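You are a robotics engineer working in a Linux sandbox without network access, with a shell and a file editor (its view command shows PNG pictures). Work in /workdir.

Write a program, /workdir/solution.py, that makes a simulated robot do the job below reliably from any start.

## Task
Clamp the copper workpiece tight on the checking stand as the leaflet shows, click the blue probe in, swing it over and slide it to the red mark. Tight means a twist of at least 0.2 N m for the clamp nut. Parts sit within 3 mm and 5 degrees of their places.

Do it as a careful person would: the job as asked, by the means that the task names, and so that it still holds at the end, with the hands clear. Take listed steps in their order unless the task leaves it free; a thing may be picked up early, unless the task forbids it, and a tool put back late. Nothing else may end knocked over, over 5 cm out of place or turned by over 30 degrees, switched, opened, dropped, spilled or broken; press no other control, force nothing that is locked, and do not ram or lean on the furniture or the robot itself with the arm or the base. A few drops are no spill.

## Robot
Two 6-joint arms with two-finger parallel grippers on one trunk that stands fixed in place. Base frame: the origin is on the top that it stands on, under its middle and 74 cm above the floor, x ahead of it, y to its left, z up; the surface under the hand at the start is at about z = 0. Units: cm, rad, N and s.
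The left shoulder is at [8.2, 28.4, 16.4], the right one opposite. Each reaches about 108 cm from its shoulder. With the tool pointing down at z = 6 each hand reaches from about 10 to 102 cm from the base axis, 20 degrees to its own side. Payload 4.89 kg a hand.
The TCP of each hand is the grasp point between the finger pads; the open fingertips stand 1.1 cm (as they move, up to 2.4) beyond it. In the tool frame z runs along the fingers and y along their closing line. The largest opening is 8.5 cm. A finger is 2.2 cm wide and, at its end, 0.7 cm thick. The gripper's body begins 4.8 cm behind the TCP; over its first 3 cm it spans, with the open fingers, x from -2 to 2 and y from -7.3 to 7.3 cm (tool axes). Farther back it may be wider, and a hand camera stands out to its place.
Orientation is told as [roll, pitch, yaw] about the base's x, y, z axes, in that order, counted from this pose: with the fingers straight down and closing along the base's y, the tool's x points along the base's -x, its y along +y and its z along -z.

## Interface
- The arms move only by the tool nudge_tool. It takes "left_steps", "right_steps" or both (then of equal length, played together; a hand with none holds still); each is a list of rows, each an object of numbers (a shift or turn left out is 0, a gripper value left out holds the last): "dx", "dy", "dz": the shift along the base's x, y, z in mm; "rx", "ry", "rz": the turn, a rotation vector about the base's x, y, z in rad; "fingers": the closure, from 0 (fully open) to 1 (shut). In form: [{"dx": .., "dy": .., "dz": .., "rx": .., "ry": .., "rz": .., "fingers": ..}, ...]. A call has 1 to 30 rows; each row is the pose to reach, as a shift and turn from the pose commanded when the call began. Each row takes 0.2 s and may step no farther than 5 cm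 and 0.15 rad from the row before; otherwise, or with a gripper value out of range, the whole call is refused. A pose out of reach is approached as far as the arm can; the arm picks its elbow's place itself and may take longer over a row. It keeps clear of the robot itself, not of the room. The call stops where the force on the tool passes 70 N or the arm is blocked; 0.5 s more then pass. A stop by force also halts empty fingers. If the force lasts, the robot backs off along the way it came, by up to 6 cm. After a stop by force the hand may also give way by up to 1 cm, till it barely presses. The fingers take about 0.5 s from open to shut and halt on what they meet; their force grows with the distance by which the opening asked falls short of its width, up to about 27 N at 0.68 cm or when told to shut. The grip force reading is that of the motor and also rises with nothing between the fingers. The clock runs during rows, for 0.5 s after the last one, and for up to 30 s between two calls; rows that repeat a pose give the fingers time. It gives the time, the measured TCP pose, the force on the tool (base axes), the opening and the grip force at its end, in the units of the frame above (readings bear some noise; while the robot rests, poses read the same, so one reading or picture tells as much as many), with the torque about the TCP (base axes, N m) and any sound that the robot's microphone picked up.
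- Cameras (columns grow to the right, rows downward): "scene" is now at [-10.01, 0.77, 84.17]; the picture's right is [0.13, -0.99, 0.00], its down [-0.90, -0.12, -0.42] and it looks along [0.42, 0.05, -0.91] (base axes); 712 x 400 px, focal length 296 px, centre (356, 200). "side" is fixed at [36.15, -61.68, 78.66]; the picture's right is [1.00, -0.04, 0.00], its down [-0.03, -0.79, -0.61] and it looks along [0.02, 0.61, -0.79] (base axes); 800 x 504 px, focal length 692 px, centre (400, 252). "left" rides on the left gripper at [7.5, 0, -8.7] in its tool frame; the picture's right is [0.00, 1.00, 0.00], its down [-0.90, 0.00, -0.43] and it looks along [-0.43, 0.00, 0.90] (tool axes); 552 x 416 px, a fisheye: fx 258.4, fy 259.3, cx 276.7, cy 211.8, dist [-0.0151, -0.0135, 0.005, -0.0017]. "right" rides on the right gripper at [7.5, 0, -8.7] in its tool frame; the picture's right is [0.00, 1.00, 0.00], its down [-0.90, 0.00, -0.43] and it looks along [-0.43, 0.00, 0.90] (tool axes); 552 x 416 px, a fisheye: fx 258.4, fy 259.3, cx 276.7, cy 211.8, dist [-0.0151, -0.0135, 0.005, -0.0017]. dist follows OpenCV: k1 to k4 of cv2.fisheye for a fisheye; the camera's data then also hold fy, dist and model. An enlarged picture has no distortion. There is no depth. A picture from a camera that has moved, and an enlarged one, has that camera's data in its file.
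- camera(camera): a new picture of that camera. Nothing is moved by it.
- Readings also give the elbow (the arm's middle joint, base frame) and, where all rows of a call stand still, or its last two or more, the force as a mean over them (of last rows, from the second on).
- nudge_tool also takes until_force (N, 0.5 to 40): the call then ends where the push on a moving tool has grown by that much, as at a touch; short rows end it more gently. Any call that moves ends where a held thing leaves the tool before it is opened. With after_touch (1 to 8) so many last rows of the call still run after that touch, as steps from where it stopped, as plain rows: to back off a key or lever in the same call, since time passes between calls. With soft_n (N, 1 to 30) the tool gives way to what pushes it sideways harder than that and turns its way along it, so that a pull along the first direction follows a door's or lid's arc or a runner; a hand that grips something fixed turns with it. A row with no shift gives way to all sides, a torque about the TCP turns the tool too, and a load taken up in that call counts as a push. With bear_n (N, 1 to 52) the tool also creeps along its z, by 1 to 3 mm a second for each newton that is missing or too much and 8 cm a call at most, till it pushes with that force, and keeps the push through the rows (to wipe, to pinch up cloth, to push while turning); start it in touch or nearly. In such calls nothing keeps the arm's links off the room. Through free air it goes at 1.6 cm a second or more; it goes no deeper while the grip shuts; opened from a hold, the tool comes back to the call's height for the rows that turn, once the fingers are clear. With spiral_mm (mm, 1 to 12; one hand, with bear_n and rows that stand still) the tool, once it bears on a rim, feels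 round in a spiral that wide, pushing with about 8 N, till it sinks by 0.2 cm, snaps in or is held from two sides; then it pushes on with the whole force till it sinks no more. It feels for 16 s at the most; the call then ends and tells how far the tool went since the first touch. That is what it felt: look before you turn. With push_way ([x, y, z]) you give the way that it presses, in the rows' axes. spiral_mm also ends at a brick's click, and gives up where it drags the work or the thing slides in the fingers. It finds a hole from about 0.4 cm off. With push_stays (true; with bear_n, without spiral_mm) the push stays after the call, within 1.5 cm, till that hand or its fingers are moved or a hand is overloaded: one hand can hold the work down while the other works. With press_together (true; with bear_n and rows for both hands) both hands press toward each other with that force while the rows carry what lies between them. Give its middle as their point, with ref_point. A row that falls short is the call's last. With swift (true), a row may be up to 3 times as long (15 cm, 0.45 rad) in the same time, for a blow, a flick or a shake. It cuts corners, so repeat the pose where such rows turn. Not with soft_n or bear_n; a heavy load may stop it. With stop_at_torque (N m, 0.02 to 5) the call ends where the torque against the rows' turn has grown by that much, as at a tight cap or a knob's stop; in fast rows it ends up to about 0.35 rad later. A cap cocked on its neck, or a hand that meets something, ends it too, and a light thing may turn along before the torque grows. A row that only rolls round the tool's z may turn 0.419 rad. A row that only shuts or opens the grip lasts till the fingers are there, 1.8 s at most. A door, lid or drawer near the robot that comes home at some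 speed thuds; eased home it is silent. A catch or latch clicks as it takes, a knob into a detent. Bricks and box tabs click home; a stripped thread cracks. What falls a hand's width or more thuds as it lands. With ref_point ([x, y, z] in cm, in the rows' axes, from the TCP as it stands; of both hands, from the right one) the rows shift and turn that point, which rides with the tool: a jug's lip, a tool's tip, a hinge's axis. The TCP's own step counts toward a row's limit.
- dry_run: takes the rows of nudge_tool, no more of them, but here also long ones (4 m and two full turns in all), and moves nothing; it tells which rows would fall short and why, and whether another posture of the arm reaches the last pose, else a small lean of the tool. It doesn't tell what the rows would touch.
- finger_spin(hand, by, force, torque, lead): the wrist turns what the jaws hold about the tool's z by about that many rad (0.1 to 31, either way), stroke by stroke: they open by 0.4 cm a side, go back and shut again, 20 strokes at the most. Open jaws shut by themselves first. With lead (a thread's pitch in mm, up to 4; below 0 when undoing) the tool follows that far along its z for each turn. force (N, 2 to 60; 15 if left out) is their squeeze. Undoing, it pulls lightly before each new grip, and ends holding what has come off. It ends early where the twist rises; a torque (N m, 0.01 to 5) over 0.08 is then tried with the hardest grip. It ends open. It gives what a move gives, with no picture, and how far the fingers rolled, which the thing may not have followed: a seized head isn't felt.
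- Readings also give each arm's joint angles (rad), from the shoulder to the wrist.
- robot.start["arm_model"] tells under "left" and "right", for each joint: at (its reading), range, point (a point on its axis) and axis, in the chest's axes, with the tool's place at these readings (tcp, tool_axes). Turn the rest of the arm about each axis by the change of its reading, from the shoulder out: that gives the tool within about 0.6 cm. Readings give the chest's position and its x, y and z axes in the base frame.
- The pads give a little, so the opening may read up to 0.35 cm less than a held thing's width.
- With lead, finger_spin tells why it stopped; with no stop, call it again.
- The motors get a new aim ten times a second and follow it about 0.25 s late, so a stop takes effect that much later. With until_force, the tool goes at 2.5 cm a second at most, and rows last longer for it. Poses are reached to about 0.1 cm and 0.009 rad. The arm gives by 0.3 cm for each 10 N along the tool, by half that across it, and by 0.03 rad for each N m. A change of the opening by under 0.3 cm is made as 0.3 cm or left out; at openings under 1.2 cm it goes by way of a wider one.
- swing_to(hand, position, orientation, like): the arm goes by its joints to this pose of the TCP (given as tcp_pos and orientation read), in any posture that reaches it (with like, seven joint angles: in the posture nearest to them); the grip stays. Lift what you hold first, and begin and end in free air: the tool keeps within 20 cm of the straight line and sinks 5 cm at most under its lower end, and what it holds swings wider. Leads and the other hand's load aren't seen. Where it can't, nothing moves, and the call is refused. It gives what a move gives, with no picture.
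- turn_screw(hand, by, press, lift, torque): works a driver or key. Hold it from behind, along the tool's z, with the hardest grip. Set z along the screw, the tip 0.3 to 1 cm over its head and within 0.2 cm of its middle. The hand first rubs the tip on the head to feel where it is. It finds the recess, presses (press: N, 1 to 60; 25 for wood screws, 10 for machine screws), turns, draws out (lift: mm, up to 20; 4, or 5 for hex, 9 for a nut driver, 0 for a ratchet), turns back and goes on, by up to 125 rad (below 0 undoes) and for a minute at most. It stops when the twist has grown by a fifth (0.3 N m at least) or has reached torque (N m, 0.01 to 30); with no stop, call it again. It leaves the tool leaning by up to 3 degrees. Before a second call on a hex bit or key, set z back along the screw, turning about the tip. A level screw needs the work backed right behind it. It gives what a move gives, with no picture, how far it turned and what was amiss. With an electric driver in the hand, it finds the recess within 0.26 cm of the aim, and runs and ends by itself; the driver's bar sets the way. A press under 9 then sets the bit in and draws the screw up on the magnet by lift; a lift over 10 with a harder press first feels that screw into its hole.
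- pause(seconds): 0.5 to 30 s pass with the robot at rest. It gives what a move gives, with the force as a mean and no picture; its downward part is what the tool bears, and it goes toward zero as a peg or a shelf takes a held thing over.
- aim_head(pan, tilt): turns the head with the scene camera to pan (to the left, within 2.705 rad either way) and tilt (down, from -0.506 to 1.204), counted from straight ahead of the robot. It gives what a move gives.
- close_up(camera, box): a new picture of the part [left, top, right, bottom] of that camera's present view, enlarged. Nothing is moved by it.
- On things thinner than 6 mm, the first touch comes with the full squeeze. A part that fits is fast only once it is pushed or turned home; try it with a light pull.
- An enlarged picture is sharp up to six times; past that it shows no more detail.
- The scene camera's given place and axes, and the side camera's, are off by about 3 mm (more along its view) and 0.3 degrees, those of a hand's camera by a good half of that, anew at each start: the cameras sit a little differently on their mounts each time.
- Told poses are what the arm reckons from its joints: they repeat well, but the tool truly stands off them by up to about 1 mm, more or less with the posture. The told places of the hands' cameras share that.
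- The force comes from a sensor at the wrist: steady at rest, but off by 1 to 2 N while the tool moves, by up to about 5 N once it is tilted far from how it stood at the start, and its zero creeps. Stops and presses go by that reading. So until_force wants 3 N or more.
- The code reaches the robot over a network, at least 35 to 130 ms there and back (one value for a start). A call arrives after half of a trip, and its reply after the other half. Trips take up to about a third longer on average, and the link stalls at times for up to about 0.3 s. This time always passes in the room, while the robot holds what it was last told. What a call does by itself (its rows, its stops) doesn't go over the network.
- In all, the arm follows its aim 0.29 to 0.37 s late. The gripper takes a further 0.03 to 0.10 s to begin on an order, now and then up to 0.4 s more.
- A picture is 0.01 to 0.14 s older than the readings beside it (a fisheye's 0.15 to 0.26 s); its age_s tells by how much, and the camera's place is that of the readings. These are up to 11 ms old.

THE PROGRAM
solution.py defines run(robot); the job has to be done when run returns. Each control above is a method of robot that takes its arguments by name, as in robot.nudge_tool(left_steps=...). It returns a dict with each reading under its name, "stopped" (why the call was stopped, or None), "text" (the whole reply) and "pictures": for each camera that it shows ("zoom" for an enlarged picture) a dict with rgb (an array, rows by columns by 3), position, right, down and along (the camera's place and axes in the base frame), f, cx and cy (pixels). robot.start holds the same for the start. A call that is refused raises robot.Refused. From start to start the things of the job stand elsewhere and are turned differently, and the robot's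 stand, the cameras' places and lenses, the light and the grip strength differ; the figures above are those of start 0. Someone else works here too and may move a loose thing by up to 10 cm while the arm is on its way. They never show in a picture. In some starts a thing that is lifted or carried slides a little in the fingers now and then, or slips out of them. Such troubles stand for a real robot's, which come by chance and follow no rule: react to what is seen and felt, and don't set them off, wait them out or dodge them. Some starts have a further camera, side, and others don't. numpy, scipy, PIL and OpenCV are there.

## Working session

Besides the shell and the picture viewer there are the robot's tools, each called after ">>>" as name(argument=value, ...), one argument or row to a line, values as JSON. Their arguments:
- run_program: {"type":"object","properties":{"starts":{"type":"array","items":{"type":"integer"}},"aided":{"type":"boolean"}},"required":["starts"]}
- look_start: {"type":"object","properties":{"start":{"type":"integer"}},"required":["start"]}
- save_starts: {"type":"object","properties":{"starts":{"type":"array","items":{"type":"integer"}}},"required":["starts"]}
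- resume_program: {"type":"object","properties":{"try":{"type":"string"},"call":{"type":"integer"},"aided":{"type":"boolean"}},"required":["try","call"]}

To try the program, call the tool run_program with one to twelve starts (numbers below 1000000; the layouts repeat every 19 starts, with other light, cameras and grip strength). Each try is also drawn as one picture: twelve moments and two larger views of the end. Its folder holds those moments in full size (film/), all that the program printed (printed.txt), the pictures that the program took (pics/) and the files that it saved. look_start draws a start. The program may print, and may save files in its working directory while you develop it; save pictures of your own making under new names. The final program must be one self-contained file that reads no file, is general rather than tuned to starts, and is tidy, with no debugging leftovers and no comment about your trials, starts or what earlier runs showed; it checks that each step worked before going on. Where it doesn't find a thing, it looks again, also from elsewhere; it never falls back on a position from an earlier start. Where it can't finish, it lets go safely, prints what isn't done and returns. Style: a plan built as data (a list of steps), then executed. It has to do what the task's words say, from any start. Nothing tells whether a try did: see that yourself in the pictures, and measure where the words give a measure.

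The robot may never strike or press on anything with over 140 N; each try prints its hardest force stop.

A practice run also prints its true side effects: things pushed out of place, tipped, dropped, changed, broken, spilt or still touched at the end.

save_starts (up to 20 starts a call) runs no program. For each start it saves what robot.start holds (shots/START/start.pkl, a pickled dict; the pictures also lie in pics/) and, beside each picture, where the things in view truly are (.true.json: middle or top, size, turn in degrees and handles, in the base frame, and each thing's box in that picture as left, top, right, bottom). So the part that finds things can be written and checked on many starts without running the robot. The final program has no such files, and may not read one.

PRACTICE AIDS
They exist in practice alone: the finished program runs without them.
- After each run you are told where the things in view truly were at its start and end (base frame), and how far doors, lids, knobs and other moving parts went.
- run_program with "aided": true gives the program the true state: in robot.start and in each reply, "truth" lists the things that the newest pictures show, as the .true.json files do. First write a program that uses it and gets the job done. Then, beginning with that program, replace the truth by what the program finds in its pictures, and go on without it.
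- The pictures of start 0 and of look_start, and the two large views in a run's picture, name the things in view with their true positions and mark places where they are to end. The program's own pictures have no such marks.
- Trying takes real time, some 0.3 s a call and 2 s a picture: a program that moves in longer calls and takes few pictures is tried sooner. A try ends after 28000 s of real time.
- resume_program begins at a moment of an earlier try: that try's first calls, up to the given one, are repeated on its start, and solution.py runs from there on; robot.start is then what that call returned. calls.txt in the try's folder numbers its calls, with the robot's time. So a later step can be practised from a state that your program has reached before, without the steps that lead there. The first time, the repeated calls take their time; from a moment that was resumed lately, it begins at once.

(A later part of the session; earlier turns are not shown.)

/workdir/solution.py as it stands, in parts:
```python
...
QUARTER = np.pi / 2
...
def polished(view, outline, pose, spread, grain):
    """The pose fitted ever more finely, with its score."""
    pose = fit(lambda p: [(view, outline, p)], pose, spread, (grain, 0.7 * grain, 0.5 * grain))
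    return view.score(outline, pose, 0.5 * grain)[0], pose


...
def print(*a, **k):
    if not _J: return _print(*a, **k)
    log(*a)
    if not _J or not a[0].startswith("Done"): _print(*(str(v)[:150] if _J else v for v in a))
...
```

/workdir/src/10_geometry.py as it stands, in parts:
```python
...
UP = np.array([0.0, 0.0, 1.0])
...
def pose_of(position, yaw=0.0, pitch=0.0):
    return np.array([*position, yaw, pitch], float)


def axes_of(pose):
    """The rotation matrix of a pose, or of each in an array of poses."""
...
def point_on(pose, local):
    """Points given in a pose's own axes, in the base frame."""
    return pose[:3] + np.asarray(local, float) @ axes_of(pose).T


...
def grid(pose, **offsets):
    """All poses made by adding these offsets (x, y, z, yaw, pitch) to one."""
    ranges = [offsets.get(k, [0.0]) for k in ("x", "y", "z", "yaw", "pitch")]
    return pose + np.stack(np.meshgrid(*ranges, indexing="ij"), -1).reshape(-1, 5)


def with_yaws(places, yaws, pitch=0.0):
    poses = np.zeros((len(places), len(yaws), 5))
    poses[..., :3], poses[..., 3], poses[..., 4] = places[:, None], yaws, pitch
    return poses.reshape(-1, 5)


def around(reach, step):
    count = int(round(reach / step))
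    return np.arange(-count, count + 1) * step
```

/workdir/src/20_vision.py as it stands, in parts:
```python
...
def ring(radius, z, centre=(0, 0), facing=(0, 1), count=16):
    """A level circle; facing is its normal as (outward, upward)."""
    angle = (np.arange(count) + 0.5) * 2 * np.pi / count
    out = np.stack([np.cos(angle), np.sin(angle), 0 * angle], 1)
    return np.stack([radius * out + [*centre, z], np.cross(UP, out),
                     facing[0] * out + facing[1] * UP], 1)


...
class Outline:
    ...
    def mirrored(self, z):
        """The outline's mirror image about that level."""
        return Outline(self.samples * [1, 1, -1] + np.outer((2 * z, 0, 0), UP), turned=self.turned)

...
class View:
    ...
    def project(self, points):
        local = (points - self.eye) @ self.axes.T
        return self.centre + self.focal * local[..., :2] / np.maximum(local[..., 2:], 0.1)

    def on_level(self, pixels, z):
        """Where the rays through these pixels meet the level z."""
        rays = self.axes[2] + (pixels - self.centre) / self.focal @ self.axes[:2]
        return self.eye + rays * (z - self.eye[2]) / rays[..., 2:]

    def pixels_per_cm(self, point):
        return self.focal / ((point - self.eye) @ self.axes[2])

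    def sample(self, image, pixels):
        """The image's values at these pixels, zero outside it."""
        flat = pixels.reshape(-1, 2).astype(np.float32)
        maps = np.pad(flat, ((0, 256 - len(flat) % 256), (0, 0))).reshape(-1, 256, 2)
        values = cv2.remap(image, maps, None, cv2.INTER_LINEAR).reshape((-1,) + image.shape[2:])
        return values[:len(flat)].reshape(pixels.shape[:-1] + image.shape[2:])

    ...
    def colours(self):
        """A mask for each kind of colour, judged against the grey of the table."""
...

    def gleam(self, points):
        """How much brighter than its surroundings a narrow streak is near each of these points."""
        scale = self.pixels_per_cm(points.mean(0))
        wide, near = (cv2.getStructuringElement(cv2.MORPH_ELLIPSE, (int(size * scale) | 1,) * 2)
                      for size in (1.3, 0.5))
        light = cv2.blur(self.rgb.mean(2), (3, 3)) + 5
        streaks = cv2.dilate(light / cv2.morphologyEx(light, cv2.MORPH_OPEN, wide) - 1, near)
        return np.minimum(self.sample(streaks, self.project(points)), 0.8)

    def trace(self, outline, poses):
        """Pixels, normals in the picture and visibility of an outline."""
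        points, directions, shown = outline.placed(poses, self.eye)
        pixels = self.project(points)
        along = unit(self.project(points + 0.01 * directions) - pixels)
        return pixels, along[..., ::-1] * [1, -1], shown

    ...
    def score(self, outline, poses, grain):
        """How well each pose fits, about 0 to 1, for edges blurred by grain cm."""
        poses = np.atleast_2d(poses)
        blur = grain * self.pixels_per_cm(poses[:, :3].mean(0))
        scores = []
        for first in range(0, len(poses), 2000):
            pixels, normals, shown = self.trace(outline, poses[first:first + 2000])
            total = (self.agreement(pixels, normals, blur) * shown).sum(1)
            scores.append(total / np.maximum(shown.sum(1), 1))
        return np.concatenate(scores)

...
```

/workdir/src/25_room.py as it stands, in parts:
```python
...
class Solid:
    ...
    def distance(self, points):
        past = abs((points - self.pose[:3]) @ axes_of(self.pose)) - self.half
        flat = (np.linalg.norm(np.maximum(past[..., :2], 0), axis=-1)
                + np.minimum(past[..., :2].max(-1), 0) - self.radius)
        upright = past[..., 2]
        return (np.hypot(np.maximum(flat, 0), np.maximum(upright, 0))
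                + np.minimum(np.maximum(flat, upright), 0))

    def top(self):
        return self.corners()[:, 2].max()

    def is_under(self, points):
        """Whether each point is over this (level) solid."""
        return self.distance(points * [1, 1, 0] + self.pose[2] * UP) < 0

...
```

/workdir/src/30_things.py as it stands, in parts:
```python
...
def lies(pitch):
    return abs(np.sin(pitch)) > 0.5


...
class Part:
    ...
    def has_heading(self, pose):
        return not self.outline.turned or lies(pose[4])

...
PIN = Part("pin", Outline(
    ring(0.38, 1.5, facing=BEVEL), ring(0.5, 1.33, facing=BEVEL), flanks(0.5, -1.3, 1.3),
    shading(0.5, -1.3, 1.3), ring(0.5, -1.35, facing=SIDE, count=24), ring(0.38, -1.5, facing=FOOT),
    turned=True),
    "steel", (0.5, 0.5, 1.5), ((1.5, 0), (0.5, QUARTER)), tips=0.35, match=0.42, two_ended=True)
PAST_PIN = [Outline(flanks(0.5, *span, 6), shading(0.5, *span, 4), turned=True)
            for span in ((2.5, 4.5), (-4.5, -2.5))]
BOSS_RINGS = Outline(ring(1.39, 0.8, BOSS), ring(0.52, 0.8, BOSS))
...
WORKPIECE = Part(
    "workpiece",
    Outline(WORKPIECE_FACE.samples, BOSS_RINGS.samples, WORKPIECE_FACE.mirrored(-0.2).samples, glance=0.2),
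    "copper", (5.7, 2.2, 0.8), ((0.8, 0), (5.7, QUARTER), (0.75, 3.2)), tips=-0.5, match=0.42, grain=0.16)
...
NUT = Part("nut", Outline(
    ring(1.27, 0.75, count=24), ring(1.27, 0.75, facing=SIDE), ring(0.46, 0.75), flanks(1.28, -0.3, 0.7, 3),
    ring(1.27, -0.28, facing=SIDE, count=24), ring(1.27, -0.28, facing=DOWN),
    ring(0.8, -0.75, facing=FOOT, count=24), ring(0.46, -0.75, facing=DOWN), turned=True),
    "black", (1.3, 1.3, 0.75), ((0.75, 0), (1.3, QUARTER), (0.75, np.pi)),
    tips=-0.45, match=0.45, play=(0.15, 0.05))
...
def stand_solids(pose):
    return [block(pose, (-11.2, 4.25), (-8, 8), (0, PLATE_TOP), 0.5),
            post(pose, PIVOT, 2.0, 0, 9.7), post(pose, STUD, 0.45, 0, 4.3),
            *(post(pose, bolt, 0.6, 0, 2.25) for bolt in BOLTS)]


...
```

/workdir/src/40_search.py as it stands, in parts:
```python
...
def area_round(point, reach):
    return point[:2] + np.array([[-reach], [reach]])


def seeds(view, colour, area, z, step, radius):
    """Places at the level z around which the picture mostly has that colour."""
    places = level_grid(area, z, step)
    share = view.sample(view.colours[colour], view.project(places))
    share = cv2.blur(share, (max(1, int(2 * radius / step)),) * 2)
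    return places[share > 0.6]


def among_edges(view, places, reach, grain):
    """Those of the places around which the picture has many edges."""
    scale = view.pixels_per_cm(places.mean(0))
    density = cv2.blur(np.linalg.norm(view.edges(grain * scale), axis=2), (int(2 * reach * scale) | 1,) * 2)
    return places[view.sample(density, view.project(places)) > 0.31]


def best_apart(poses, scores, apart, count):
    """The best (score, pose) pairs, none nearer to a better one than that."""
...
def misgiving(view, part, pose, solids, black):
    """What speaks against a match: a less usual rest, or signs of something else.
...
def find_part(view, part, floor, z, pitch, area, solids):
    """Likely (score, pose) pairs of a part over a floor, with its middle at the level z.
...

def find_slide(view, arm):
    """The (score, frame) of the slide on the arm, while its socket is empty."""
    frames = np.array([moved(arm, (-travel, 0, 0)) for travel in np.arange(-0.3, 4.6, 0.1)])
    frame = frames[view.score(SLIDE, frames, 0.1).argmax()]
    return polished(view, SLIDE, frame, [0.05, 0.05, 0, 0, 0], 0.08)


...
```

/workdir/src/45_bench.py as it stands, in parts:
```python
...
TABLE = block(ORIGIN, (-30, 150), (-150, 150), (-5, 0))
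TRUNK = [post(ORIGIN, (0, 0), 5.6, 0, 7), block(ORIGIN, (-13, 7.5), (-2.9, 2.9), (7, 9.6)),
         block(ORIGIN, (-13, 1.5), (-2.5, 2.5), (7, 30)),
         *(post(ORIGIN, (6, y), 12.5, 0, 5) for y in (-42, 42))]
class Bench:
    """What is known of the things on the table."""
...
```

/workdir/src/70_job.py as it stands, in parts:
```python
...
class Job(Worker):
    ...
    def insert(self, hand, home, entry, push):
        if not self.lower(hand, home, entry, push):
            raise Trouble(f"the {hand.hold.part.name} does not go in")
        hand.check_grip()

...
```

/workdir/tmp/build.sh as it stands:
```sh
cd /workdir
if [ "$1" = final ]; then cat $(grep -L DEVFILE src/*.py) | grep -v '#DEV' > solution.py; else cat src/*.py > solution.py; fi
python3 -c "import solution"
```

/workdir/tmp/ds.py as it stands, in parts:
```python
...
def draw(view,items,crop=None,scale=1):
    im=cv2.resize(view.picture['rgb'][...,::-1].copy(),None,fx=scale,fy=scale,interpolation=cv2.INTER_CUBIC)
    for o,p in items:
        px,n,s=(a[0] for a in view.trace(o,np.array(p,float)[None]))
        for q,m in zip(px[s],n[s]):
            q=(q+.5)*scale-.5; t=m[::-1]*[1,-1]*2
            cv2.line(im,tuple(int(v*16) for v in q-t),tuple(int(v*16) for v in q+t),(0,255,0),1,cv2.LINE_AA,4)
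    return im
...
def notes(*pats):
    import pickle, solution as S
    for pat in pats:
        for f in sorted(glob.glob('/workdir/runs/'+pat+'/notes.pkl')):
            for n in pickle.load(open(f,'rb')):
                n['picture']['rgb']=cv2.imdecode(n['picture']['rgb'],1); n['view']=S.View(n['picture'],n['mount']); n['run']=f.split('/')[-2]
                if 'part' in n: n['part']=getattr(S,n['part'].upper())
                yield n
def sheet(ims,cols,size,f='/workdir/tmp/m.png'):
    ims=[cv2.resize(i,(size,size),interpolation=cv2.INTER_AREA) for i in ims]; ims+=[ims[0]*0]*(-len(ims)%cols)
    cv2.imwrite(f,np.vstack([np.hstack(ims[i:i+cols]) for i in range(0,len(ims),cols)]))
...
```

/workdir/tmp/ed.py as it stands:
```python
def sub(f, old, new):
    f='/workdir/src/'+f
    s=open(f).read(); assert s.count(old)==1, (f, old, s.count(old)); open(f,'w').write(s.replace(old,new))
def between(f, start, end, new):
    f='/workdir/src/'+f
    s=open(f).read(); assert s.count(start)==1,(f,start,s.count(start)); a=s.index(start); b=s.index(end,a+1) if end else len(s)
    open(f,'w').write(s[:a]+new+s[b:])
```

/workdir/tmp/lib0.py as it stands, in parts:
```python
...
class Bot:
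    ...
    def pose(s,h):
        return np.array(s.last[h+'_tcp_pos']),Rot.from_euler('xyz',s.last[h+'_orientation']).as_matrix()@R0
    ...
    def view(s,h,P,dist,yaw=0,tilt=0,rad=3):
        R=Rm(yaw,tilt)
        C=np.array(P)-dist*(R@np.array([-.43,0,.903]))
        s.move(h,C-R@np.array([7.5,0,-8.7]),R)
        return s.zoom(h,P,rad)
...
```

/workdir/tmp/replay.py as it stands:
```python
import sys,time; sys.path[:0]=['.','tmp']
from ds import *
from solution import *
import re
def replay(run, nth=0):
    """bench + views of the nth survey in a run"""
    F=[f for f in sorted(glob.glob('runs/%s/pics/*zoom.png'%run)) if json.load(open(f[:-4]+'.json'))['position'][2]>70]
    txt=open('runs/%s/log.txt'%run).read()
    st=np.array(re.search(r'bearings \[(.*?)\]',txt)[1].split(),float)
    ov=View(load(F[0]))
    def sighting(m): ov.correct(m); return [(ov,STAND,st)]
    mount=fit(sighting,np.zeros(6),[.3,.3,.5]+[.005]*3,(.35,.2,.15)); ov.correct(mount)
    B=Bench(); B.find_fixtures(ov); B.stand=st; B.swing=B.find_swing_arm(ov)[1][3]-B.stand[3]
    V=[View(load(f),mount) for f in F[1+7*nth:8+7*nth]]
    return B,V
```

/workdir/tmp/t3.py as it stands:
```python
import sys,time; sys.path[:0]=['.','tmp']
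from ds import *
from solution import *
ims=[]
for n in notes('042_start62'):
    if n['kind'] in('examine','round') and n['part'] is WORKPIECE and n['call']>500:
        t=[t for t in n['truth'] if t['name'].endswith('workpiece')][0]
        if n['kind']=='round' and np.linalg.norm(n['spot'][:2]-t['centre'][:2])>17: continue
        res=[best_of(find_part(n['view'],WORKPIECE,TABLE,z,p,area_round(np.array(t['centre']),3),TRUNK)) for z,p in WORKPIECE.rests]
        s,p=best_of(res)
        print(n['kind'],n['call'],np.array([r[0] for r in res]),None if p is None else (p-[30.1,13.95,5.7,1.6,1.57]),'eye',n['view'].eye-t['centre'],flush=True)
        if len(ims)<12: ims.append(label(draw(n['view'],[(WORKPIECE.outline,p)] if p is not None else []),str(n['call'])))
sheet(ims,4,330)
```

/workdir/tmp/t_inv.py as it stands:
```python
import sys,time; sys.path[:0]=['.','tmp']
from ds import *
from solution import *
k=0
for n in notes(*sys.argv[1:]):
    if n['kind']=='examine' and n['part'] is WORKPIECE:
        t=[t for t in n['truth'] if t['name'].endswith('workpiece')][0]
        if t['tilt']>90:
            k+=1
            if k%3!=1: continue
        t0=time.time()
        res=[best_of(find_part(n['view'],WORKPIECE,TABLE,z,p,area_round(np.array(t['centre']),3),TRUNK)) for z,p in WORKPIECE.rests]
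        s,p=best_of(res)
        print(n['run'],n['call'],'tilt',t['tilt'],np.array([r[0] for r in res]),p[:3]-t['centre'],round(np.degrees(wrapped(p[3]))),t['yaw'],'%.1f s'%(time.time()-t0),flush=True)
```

View /workdir/tmp/m.png

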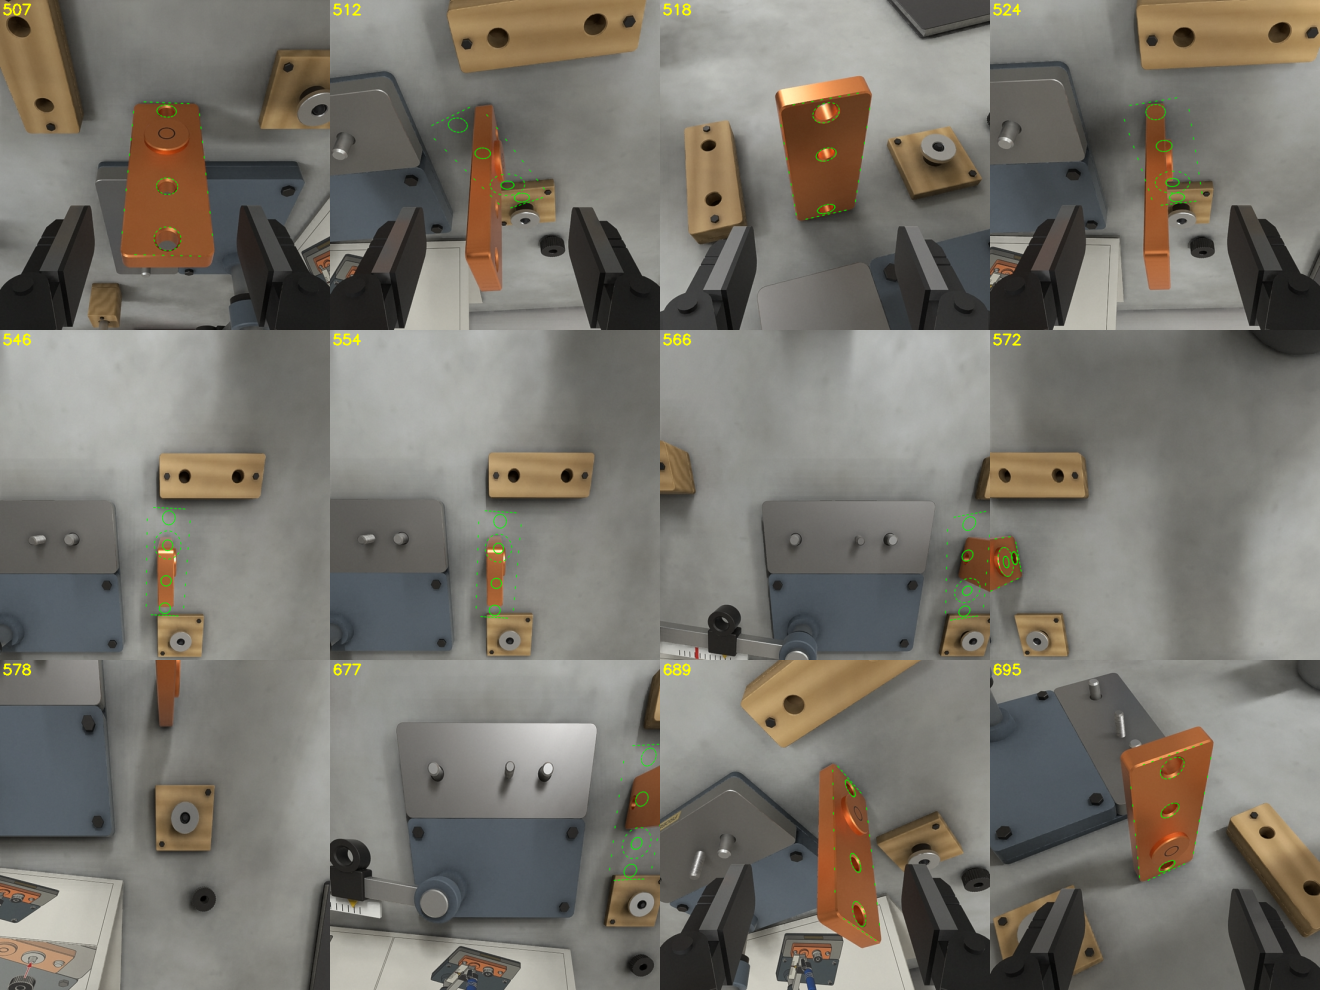

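```bash
cd /workdir; cat > tmp/e.py <<'E'
import sys; sys.path.insert(0,'tmp')
from ed import *
between('40_search.py','def misgiving(','def find_part(','''def misgiving(view, part, pose, solids, black):
    """What speaks against a match: a less usual rest, or signs of something else.

    The nut's underside has faint edges, so a match counts for more.
    """
    def blackness(radius):
        return view.sample(black, view.project(pose[:3] + ring(radius, 0)[:, 0])).mean()

    doubt = 0.09 * lies(pose[4])
    if part is NUT:
        doubt += 0.3 * blackness(2.7) + 0.4 * max(0.6 - blackness(0.8), 0)
        doubt -= 0.13 * (axes_of(pose)[:, 2] @ (view.eye - pose[:3]) < 0)
    if part is WORKPIECE and pose[4]:
        doubt = 0.12 + 0.5 * max(view.score(BOSS_RINGS.mirrored(-0.2), pose, 0.16)[0], 0)
    if part is PIN:
        core = view.project(point_on(pose, np.outer((0, 1.5), UP)))
        doubt += 0.3 * blackness(1.9) + 0.3 * (1 - view.sample(view.colours["steel"], core).min())
        doubt += 0.15 * sum(max(view.score(edges, pose, 0.08)[0], 0) for edges in PAST_PIN)
        doubt += np.clip(0.8 - min(solid.distance(pose[:3]) for solid in solids), 0, 0.3)
    return doubt


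''')
E
python3 tmp/e.py; sh tmp/build.sh; OMP_NUM_THREADS=1 timeout 550 python3 tmp/t3.py | cut -c1-80 & OMP_NUM_THREADS=1 timeout 550 python3 tmp/t_inv.py '04[012]_*' > tmp/o1; wait; cat tmp/o1
```

```text
examine 507 [0.25 0.49 0.14] [-0.06 -0.41  0.   -3.18  0.  ] eye [-0.17 14.8  13
examine 512 [0.2  0.12 0.09] [ 2.93 -0.28 -4.9  -1.22 -1.57] eye [-16.34   2.9  
examine 518 [0.16 0.68 0.11] [-0.02  0.08  0.   -0.04  0.  ] eye [ -2.84 -11.46 
examine 524 [0.18 0.   0.1 ] [ 2.5   0.52 -4.9  -1.46 -1.57] eye [-16.41   0.55 
round 546 [0.23 0.   0.1 ] [ 0.66 -0.13 -4.9   1.5  -1.57] eye [-4.29 -0.09 25.3
round 554 [0.2  0.   0.09] [ 1.05 -0.   -4.9   1.48 -1.57] eye [-4.28 -0.11 25.2
round 566 [0.14 0.04 0.1 ] [ 1.12 -0.58 -4.9  -1.43 -1.57] eye [ -4.36 -16.08  2
round 572 [0.19 0.32 0.06] [-0.08 -0.09  0.   -0.06  0.  ] eye [-4.36 15.9  25.3
round 578 [0. 0. 0.] None eye [11.7  -0.08 25.21]
round 677 [0.15 0.12 0.06] [ 1.24 -0.1  -4.9  -1.56 -1.57] eye [  3.6  -13.84  2
examine 689 [0.19 0.47 0.1 ] [-0.14 -0.39  0.    3.11  0.  ] eye [-14.08   8.41 
examine 695 [0.22 0.57 0.14] [-0.03 -0.45  0.    3.12  0.  ] eye [ 5.77 10.46 16
examine 701 [0.18 0.52 0.13] [-0.13  0.05  0.   -0.03  0.  ] eye [-13.58   9.07 
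examine 707 [0.2  0.53 0.11] [-0.02 -0.05  0.   -0.02  0.  ] eye [ 4.68 11.14 16
examine 713 [0.19 0.46 0.08] [-0.13 -0.39  0.    3.11  0.  ] eye [-13.98   8.52 
examine 719 [0.19 0.41 0.07] [ 0.13  0.11  0.   -0.02  0.  ] eye [-7.8  -5.51 17
examine 724 [0.17 0.51 0.1 ] [-0.07 -0.    0.   -0.04  0.  ] eye [-12.5   10.36 
examine 730 [0.16 0.52 0.1 ] [ 0.   -0.02  0.   -0.02  0.  ] eye [ 7.72  9.48 16
examine 736 [0.23 0.55 0.17] [-0.07  0.1   0.   -0.03  0.  ] eye [ 5.14 -7.23 15
examine 742 [0.22 0.64 0.11] [-0.12 -0.02  0.    0.    0.  ] eye [-11.66 -11.32 
examine 750 [0.18 0.46 0.12] [-0.1  -0.02  0.   -0.03  0.  ] eye [-13.96   8.68 
examine 755 [0.2  0.4  0.12] [ 0.04  0.08  0.   -0.02  0.  ] eye [-6.56 -6.48 17
examine 761 [0.18 0.47 0.15] [-0.14  0.04  0.   -0.03  0.  ] eye [-14.44   7.79 
examine 767 [0.19 0.57 0.22] [-0.04 -0.47  0.    3.12  0.  ] eye [ 4.75 10.89 16
examine 772 [0.25 0.2  0.19] [-3.33  0.79 -4.9  -1.8  -1.57] eye [ 3.93 -3.51 17
round 794 [0. 0. 0.] None eye [-4.93  0.65 25.3 ]
round 802 [0. 0. 0.] None eye [-4.93  0.63 25.21]
round 808 [0. 0. 0.] None eye [10.99  0.76 25.25]
round 814 [0.21 0.09 0.12] [ 2.08 -0.73 -4.9  -1.54 -1.57] eye [-5.03 16.76 25.2
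040_start45 141 tilt 0 [0.72 0.25 0.41] [0.03 0.01 0.  ] -49 -49.0 8.6 s
040_start47 225 tilt 0 [0.69 0.28 0.45] [0.08 0.13 0.  ] -26 -26.0 7.1 s
040_start48 144 tilt 0 [0.94 0.14 0.6 ] [-0.05  0.    0.  ] 79 78.0 7.1 s
040_start49 142 tilt 0 [0.76 0.2  0.43] [ 0.06 -0.01  0.  ] -65 -65.0 7.3 s
040_start49 175 tilt 0 [0.68 0.15 0.39] [0.11 0.07 0.  ] -90 -90.0 6.8 s
040_start53 138 tilt 0 [0.76 0.2  0.57] [-0.04 -0.01  0.  ] 145 145.0 7.1 s
040_start56 150 tilt 0 [0.9  0.05 0.52] [-0.02  0.06  0.  ] 88 87.0 6.5 s
040_start56 184 tilt 0 [0.72 0.08 0.61] [-0.07  0.16  0.  ] 91 90.0 6.2 s
041_start59 371 tilt 0 [0.78 0.22 0.46] [ 0.06 -0.06  0.  ] -24 -24.0 7.8 s
041_start59 420 tilt 176 [0.46 0.28 0.76] [ 0.06 -0.08 -0.05] 115 -65.0 7.5 s
041_start59 550 tilt 176 [0.47 0.1  0.63] [-0.04 -0.12 -0.05] -90 90.0 7.0 s
041_start59 694 tilt 176 [0.46 0.11 0.71] [ 0.03 -0.08 -0.05] -89 90.0 6.9 s
041_start60 274 tilt 0 [0.77 0.15 0.48] [0.08 0.1  0.  ] -6 -6.0 6.5 s
041_start62 272 tilt 0 [0.79 0.21 0.46] [-0.01  0.03  0.  ] -111 -111.0 7.1 s
041_start62 416 tilt 176 [0.49 0.09 0.74] [-0.04 -0.02 -0.05] 90 -90.0 6.6 s
041_start62 527 tilt 176 [0.48 0.12 0.72] [-0.01  0.07 -0.05] 90 -90.0 6.2 s
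041_start62 638 tilt 176 [0.48 0.12 0.72] [ 0.01  0.06 -0.05] 90 -90.0 6.4 s
041_start62 735 tilt 176 [0.46 0.1  0.72] [-0.02  0.08 -0.05] 90 -90.0 6.2 s
042_start60 455 tilt 0 [0.76 0.16 0.47] [0.09 0.09 0.  ] -6 -6.0 6.9 s
042_start62 396 tilt 0 [0.79 0.23 0.45] [-0.03  0.04  0.  ] -111 -111.0 6.8 s
042_start62 475 tilt 176 [0.37 0.05 0.58] [-0.06  0.17 -0.05] 90 -90.0 6.1 s
042_start62 507 tilt 90 [0.25 0.49 0.14] [-0.06 -0.36  0.  ] -90 -174.0 6.4 s
042_start62 512 tilt 90 [0.2  0.12 0.09] [ 2.93 -0.23 -4.9 ] 22 -174.0 2.8 s
042_start62 518 tilt 90 [0.16 0.68 0.11] [-0.02  0.13  0.  ] 90 -174.0 5.6 s
042_start62 524 tilt 90 [0.18 0.   0.1 ] [ 2.5   0.57 -4.9 ] 8 -174.0 1.1 s
042_start62 689 tilt 90 [0.19 0.47 0.1 ] [-0.14 -0.34  0.  ] -90 -174.0 5.8 s
042_start62 695 tilt 90 [0.22 0.57 0.14] [-0.03 -0.4   0.  ] -90 -174.0 5.6 s
042_start62 701 tilt 90 [0.18 0.52 0.13] [-0.13  0.1   0.  ] 90 -174.0 5.4 s
042_start62 707 tilt 90 [0.2  0.53 0.11] [-0.02 -0.    0.  ] 91 -174.0 5.3 s
042_start62 713 tilt 90 [0.19 0.46 0.08] [-0.13 -0.34  0.  ] -90 -174.0 5.5 s
042_start62 719 tilt 90 [0.19 0.41 0.07] [0.13 0.16 0.  ] 90 -174.0 3.6 s
042_start62 724 tilt 90 [0.17 0.51 0.1 ] [-0.07  0.05  0.  ] 90 -174.0 5.9 s
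042_start62 730 tilt 90 [0.16 0.52 0.1 ] [0.   0.03 0.  ] 90 -174.0 5.7 s
042_start62 736 tilt 90 [0.23 0.55 0.17] [-0.07  0.15  0.  ] 90 -174.0 5.4 s
042_start62 742 tilt 90 [0.22 0.64 0.11] [-0.12  0.03  0.  ] 92 -174.0 6.2 s
042_start62 750 tilt 90 [0.18 0.46 0.12] [-0.1   0.03  0.  ] 90 -174.0 5.3 s
042_start62 755 tilt 90 [0.2  0.4  0.12] [0.04 0.13 0.  ] 91 -174.0 4.7 s
042_start62 761 tilt 90 [0.18 0.47 0.15] [-0.14  0.09  0.  ] 90 -174.0 5.7 s
042_start62 767 tilt 90 [0.19 0.57 0.22] [-0.04 -0.42  0.  ] -89 -174.0 6.0 s
042_start62 772 tilt 90 [0.25 0.2  0.19] [-3.33  0.84 -4.9 ] -12 -174.0 3.4 s
```

```bash
cd /workdir; cat > tmp/t3.py <<'E'
import sys,time; sys.path[:0]=['.','tmp']
from ds import *
from solution import *
ims=[]
for n in notes('042_start62'):
    if n['kind'] in('examine',) and n['part'] is WORKPIECE and n['call'] in (507,689,695,767):
        v=n['view']
        for p in ([30.05,13.95,5.7,1.57,QUARTER],[30.05,13.55,5.7,-1.57,QUARTER]):
            s,q=polished(v,WORKPIECE.outline,np.array(p),[.15,.15,0,.03,0],.16)
            print(n['call'],round(s,2),q,v.score(BOSS_RINGS.mirrored(-.2),q,.16),v.score(BOSS_RINGS,q,.16),v.score(BOSS_RINGS,q,.08))
            if p[3]>0: ims.append(draw(v,[(WORKPIECE.outline,q)]))
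sheet(ims[:2],2,700)
E
OMP_NUM_THREADS=1 timeout 550 python3 tmp/t3.py
```

```text
507 0.66 [30.04 13.96  5.7   1.58  1.57] [0.] [0.21] [0.53]
507 0.72 [30.04 13.54  5.7  -1.57  1.57] [0.21] [0.] [0.]
689 0.61 [29.97 13.97  5.7   1.57  1.57] [0.] [0.2] [0.4]
689 0.69 [29.97 13.56  5.7  -1.57  1.57] [0.2] [0.] [0.]
695 0.67 [30.07 13.91  5.7   1.58  1.57] [0.] [0.12] [0.44]
695 0.76 [30.07 13.51  5.7  -1.56  1.57] [0.12] [0.] [0.]
767 0.68 [30.06 13.9   5.7   1.58  1.57] [0.] [0.14] [0.47]
767 0.76 [30.06 13.49  5.7  -1.56  1.57] [0.14] [0.] [0.]
```

View /workdir/tmp/m.png

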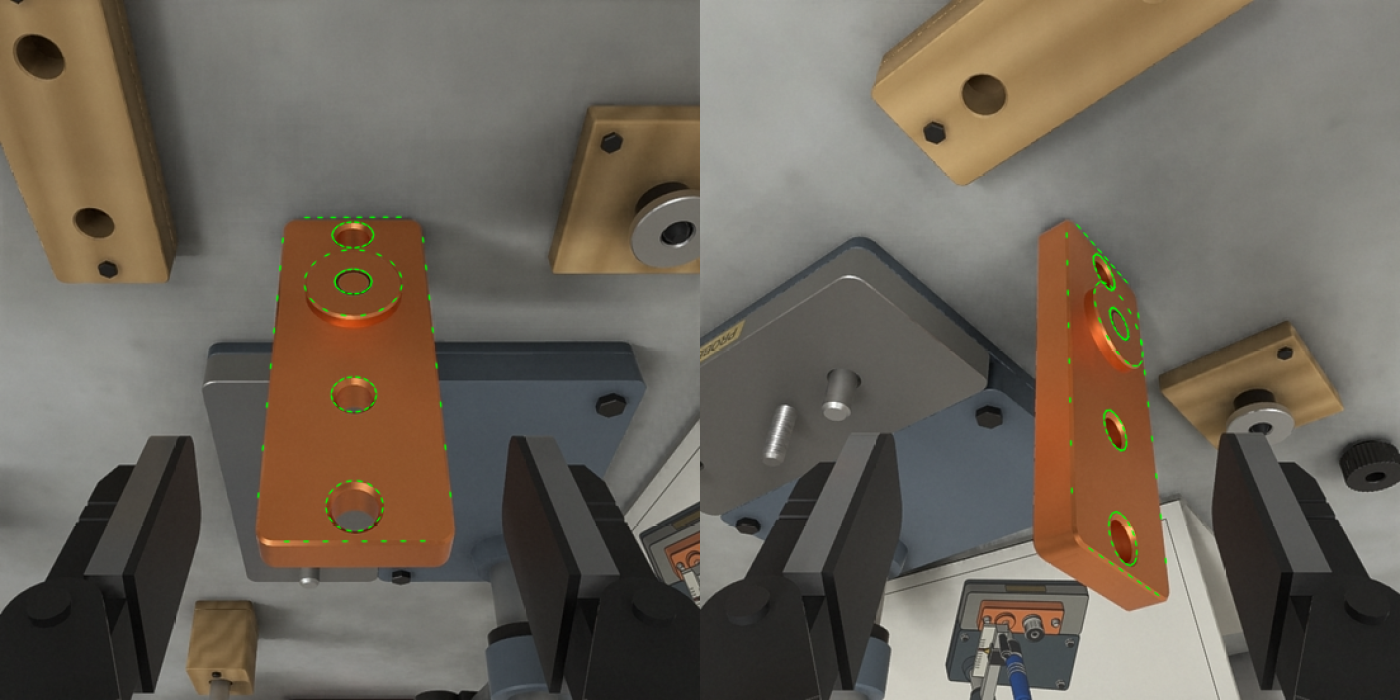

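```bash
cd /workdir; cat > tmp/e.py <<'E'
import sys; sys.path.insert(0,'tmp')
from ed import *
between('20_vision.py','    def gleam(self','    def trace(','''    def streaks(self, width):
        """Per pixel, how much a streak near it, of up to that width, outshines its sides."""
        key = "streaks", int(width)
        if key not in self.fields:
            wide, near = (cv2.getStructuringElement(cv2.MORPH_ELLIPSE, (int(share * width) | 1,) * 2)
                          for share in (1.3, 0.5))
            light = cv2.blur(self.rgb.mean(2), (3, 3)) + 5
            self.fields[key] = cv2.dilate(light / cv2.morphologyEx(light, cv2.MORPH_OPEN, wide) - 1, near)
        return self.fields[key]

    def gleam(self, poses):
        """How brightly a lying pin would shine along its length at each pose, about 0 to 1."""
        poses = np.atleast_2d(poses)
        points = poses[:, None, :3] + around(1.0, 0.5)[:, None] * axes_of(poses)[:, None, :, 2]
        streaks = self.streaks(self.pixels_per_cm(self.on_level(self.middle, 0)))
        return np.clip(self.sample(streaks, self.project(points)).min(1), 0, 1)

''')
sub('20_vision.py','''self.pixels_per_cm(self.on_level(self.middle, 0))''','''self.pixels_per_cm(poses[:, :3].mean(0))''')
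between('40_search.py','def misgiving(','def find_slide(','''def misgiving(view, part, pose, solids, black):
    """What speaks against a match: a less usual rest, or signs of something else.

    The nut's underside has faint edges, so a match counts for more.
    """
    def blackness(radius):
        return view.sample(black, view.project(pose[:3] + ring(radius, 0)[:, 0])).mean()

    doubt = 0.09 * lies(pose[4])
    if part is NUT:
        doubt += 0.3 * blackness(2.7) + 0.4 * max(0.6 - blackness(0.8), 0)
        doubt -= 0.13 * (axes_of(pose)[:, 2] @ (view.eye - pose[:3]) < 0)
    if part is WORKPIECE and pose[4]:
        boss = (view.score(BOSS_RINGS.mirrored(-0.2), pose, grain)[0] for grain in (0.08, 0.16))
        doubt = 0.12 + 0.5 * max(0, *boss)
    if part is PIN:
        core = view.project(point_on(pose, np.outer((0, 1.5), UP)))
        doubt += 0.3 * blackness(1.9) + 0.3 * (1 - view.sample(view.colours["steel"], core).min())
        doubt += 0.15 * sum(max(view.score(edges, pose, 0.08)[0], 0) for edges in PAST_PIN)
        doubt += np.clip(0.8 - min(solid.distance(pose[:3]) for solid in solids), 0, 0.3)
    return doubt


def find_part(view, part, floor, z, pitch, area, solids):
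    """Likely (score, pose) pairs of a part over a floor, with its middle at the level z.

    Places at which the picture shows one of the solids are passed over.
    """
    def sheen(poses):
        return 0.35 * view.gleam(poses) if part is PIN and pitch else np.zeros(len(poses))

    def best(poses, blur, count):
        return best_apart(poses, view.score(outline, poses, blur) + sheen(poses), 0.8, count)

    outline, grain, step = part.outline, part.grain, 3 * part.grain
    places = seeds(view, part.colour, area, z, step, 0.8 * part.half[1])
    places = places[floor.is_under(places)]
    if len(places) and part.colour in ("steel", "black"):
        places = among_edges(view, places, 1.3 * part.half[1], grain)
    ends = places[:, None] + np.outer((-0.9, 1.0), UP) * part.half[1 if lies(pitch) else 2]
    uncovered = view.uncovered(solids)
    places = places[view.sample(uncovered, view.project(ends)).any(1)]
    if not len(places):
        return []
    turn, headings = 0, [[0.0]]
    if part.has_heading(pose_of(places[0], 0, pitch)):
        turn = 1.3 * step / max(part.half)
        headings = [around(QUARTER, turn) + way for way in (0, np.pi)][:2 - part.two_ended]
    blur, count = (1.3 * grain, 40) if part is PIN else (1.8 * grain, 20)
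    found = []
    for yaws in headings:
        for _, pose in best(with_yaws(places, yaws, pitch), blur, count):
            found += best(grid(pose, x=around(5 * grain, grain), y=around(5 * grain, grain),
                               yaw=np.unique([-turn / 2, 0, turn / 2])), grain, 1)
    black = view.colours["black"] * uncovered
    found.sort(key=lambda pair: misgiving(view, part, pair[1], solids, black) - pair[0])
    fitted = [polished(view, outline, pose, [0.15, 0.15, 0, turn / 3, 0], grain) for _, pose in found[:6]]
    return [(score + sheen(pose[None])[0] - misgiving(view, part, pose, solids, black), pose)
            for score, pose in fitted]


''')
E
python3 tmp/e.py; sh tmp/build.sh
cat > tmp/t2.py <<'E'
import sys,time; sys.path[:0]=['.','tmp']
from replay import *
def near(p,T): return min([np.linalg.norm(p[:3]-t['centre']) for t in T if 'pin' in t['name'] and 60<t['tilt']<120]+[9])
k=0
for n in notes(*sys.argv[1:]):
    if n['kind'] in ('round','examine') and n['part'] is PIN:
        v=n['view']; B=Bench(); B.stand=n['stand']
        T=[t for t in n['truth'] if 'pin' in t['name']]
        L=[t for t in T if 60<t['tilt']<120 and (abs(v.project(np.array(t['centre']))/v.rgb.shape[1::-1]-.5)<.47).all()]
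        k+=1
        if not L and k%4: continue
        sol=TRUNK+stand_solids(B.stand)
        found=[]
        area=area_round(n['spot'],13) if n['kind']=='round' else area_round(v.on_level(np.array(v.rgb.shape[1::-1])/2,1),3)
        for fl in (TABLE,sol[len(TRUNK)]):
            found+=find_part(v,PIN,fl,fl.top()+.5,QUARTER,area,[s for s in sol if s.top()>fl.top()+.1])
        print(n['run'][2:3],n['run'][-2:],n['kind'][0],n['call'],len(L),' '.join('%.2f/%.2f%s'%(s,v.gleam(p)[0],'*' if near(p,T)<.6 else '') for s,p in best_apart(np.array([p for _,p in found]),np.array([s for s,_ in found]),1.5,4)) if found else [],flush=True)
E
OMP_NUM_THREADS=1 timeout 550 python3 tmp/t2.py '04[12]_start59' > tmp/o1 & OMP_NUM_THREADS=1 timeout 550 python3 tmp/t2.py '04[12]_start57' '04[12]_start6*' > tmp/o2; wait; cat tmp/o1 tmp/o2 | head -100
```

```text
1 59 r 144 1 0.83/1.00* 0.22/0.11 0.17/0.09 0.15/0.18
1 59 r 224 2 0.74/1.00* 0.70/1.00* 0.15/0.00 0.13/0.15
1 59 e 230 2 0.75/0.63* 0.29/0.84
1 59 e 303 1 0.67/0.81* 0.37/0.55 0.02/0.03 -0.05/0.02
2 59 r 143 1 0.81/1.00* 0.20/0.01 0.19/0.10 0.15/0.08
2 59 e 149 0 0.15/0.12 0.14/0.03 0.07/0.05 0.04/0.02
2 59 r 222 2 0.78/1.00* 0.30/0.66* 0.18/0.07 0.17/0.00
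2 59 e 228 1 0.83/0.64*
2 59 e 298 0 0.10/0.14 0.08/0.03 0.07/0.04 0.03/0.05
2 59 r 339 1 0.46/0.82 0.37/1.00 0.36/0.82* 0.19/0.01
2 59 e 402 0 0.54/1.00 0.38/1.00 0.33/0.18 0.27/0.51
2 59 e 422 1 0.64/0.52* 0.12/0.08 0.10/0.10 0.10/0.09
2 59 r 449 1 0.46/0.84 0.42/0.85* 0.28/0.81 0.20/0.01
2 59 e 458 0 0.24/0.65 0.23/0.75 0.18/0.70 0.11/0.63
2 59 r 467 1 0.51/0.88 0.39/0.86* 0.18/0.59 0.17/0.02
2 59 r 473 1 0.29/0.34* 0.26/0.00 0.17/0.21 0.14/0.09
2 59 r 479 1 0.62/1.00* 0.28/0.25 0.27/0.14 0.25/0.00
2 59 r 487 0 0.29/0.49 0.23/0.02 0.21/0.46 0.20/0.50
2 59 r 501 1 0.45/0.91* 0.21/0.00 0.17/0.17 0.11/0.00
2 59 r 517 1 0.48/0.88 0.32/0.86* 0.31/0.94 0.26/0.65
2 59 r 523 1 0.31/0.38* 0.27/0.00 0.18/0.01 0.18/0.17
2 59 r 529 1 0.63/1.00* 0.28/0.00 0.27/0.94 0.26/0.96
2 59 r 551 1 0.51/0.93* 0.21/0.00 0.20/0.13 0.15/0.00
2 59 r 584 0 0.20/0.00 0.14/0.01 0.13/0.01 0.09/0.00
2 59 r 616 0 0.22/1.00 0.20/0.02 0.16/1.00
2 59 r 644 0 0.15/0.00 0.14/0.09 0.13/0.04 0.11/0.07
1 57 r 113 1 0.57/1.00* 0.23/0.00 0.22/0.00 0.19/0.00
1 57 r 164 2 0.67/1.00* 0.59/0.73* 0.19/0.00 0.15/0.13
1 57 e 178 1 0.80/1.00* 0.05/0.15
1 57 r 269 1 0.48/1.00 0.45/0.98 0.43/1.00 0.15/0.01
1 57 e 278 0 0.08/0.02 0.07/0.04 0.04/0.03 0.01/0.03
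1 57 r 287 1 0.45/1.00 0.43/1.00 0.38/0.89 0.33/1.00
1 57 r 303 1 0.56/1.00* 0.19/0.11 0.18/0.00 0.17/0.00
1 57 r 309 0 0.41/1.00 0.35/1.00 0.30/0.60 0.15/0.05
1 57 r 323 1 0.23/0.00 0.19/0.00 0.19/0.00 0.18/0.00
1 57 r 342 1 0.47/1.00 0.45/1.00 0.37/0.71 0.18/0.00
1 57 r 358 1 0.62/1.00* 0.18/0.10 0.18/0.00 0.18/0.08
1 57 r 370 0 0.17/0.00 0.16/0.02 0.15/0.00 0.15/0.00
1 57 r 378 1 0.20/0.00 0.19/0.01 0.18/0.00 0.17/0.00
1 57 r 400 0 0.18/0.00 0.16/0.00 0.13/0.00
1 57 r 429 0 0.25/0.00 0.21/1.00 0.12/0.00
1 57 r 441 1 0.46/1.00 0.45/1.00 0.38/0.98 0.33/1.00
1 57 r 457 1 0.56/0.90* 0.22/0.09 0.19/0.00 0.15/0.01
1 57 r 463 0 0.43/1.00 0.38/1.00 0.27/0.52 0.16/0.06
1 57 r 477 1 0.24/0.00 0.19/0.00 0.19/0.05 0.18/0.00
1 57 r 491 0 0.17/0.00 0.16/0.23 0.16/0.21 0.16/0.00
1 57 r 523 0 0.19/0.00 0.16/0.00 0.13/0.00 0.13/0.00
1 57 r 553 0 0.26/0.72 0.24/0.00 0.24/0.68 0.19/0.01
1 57 r 565 1 0.48/1.00 0.46/1.00 0.45/1.00 0.19/0.01
1 57 r 581 1 0.59/0.94* 0.23/0.00 0.20/0.09 0.16/0.00
1 57 r 593 1 0.45/1.00 0.43/1.00 0.41/0.99 0.34/1.00
1 57 r 609 1 0.64/1.00* 0.21/0.07 0.17/0.00 0.16/0.06
1 57 r 621 0 0.19/0.01 0.15/0.01 0.15/0.01 0.15/0.01
1 57 r 629 1 0.23/0.00 0.19/0.00 0.18/0.00 0.17/0.00
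1 57 r 651 0 0.17/0.00 0.13/0.00 0.07/0.01
1 57 r 680 0 0.23/0.00 0.17/1.00 0.14/0.00
1 57 r 712 0 0.26/0.00 0.24/0.01
1 57 r 751 1 0.47/0.98 0.44/1.00 0.38/0.97 0.21/0.00
1 57 r 759 0 0.34/0.68 0.22/0.52 0.19/0.01 0.18/0.00
1 57 r 767 1 0.53/0.68* 0.19/0.07 0.18/0.07 0.17/0.00
1 57 r 787 1 0.20/0.00 0.19/0.00 0.18/0.00 0.17/0.06
1 57 r 819 0 0.20/0.00 0.17/0.01 0.14/0.01 0.12/0.00
1 57 r 847 0 0.24/0.23 0.19/0.01 0.16/0.01 0.11/0.34
1 57 e 877 0 0.12/0.08 0.10/0.05 0.10/0.07
1 57 r 886 1 0.47/1.00 0.46/0.64 0.45/1.00 0.36/0.83
1 57 r 906 1 0.42/1.00 0.41/0.75 0.40/0.89 0.18/0.02
1 57 r 914 0 0.26/0.36 0.18/0.00 0.18/0.13 0.16/0.01
1 57 r 922 1 0.64/1.00* 0.19/0.10 0.18/0.00 0.16/0.00
1 57 r 940 1 0.44/1.00 0.41/1.00 0.33/0.58 0.16/0.01
1 57 r 948 0 0.33/0.68 0.25/0.36 0.20/0.01 0.20/0.01
1 57 r 956 1 0.57/1.00* 0.16/0.09 0.16/0.00 0.14/0.00
1 57 r 974 1 0.46/1.00 0.43/1.00 0.38/0.92 0.19/0.03
1 57 r 982 0 0.25/0.37 0.23/0.29 0.21/0.00 0.20/0.42
1 57 r 990 1 0.55/0.86* 0.18/0.01 0.16/0.14 0.15/0.07
1 57 r 1010 1 0.21/0.00 0.18/0.00 0.17/0.00 0.16/0.00
1 57 r 1042 0 0.19/0.00 0.19/0.00 0.16/0.01 0.16/0.01
1 57 r 1070 0 0.22/0.22 0.16/0.01 0.15/0.01
1 57 r 1150 0 0.18/0.00 0.13/0.02 0.13/0.04 0.12/0.04
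1 57 r 1174 1 0.46/1.00 0.44/1.00 0.31/0.91 0.17/0.01
1 57 r 1182 0 0.22/0.36 0.20/0.01 0.19/0.02 0.18/0.00
1 57 r 1190 1 0.58/1.00* 0.17/0.00 0.17/0.01 0.16/0.04
1 57 r 1210 1 0.22/0.00 0.21/0.07 0.18/0.00 0.17/0.00
1 57 r 1242 0 0.23/0.00 0.15/0.00 0.14/0.00 0.10/0.00
1 57 r 1261 1 0.46/1.00 0.46/1.00 0.44/1.00 0.33/0.62
1 57 r 1277 1 0.62/1.00* 0.19/0.00 0.19/0.08 0.15/0.01
1 57 r 1297 1 0.21/0.01 0.19/0.00 0.19/0.07 0.18/0.00
1 57 r 1303 0 0.40/0.65 0.31/0.81 0.24/0.18 0.22/0.49
1 57 r 1335 0 0.15/0.00 0.13/0.00 0.13/0.00
1 57 r 1365 0 0.19/0.00 0.17/0.00 0.14/0.00 0.10/0.01
1 57 r 1443 0 0.19/0.00 0.12/0.04 0.12/0.03 0.11/0.01
1 57 r 1545 1 0.49/1.00 0.45/1.00 0.33/1.00 0.29/0.82
```

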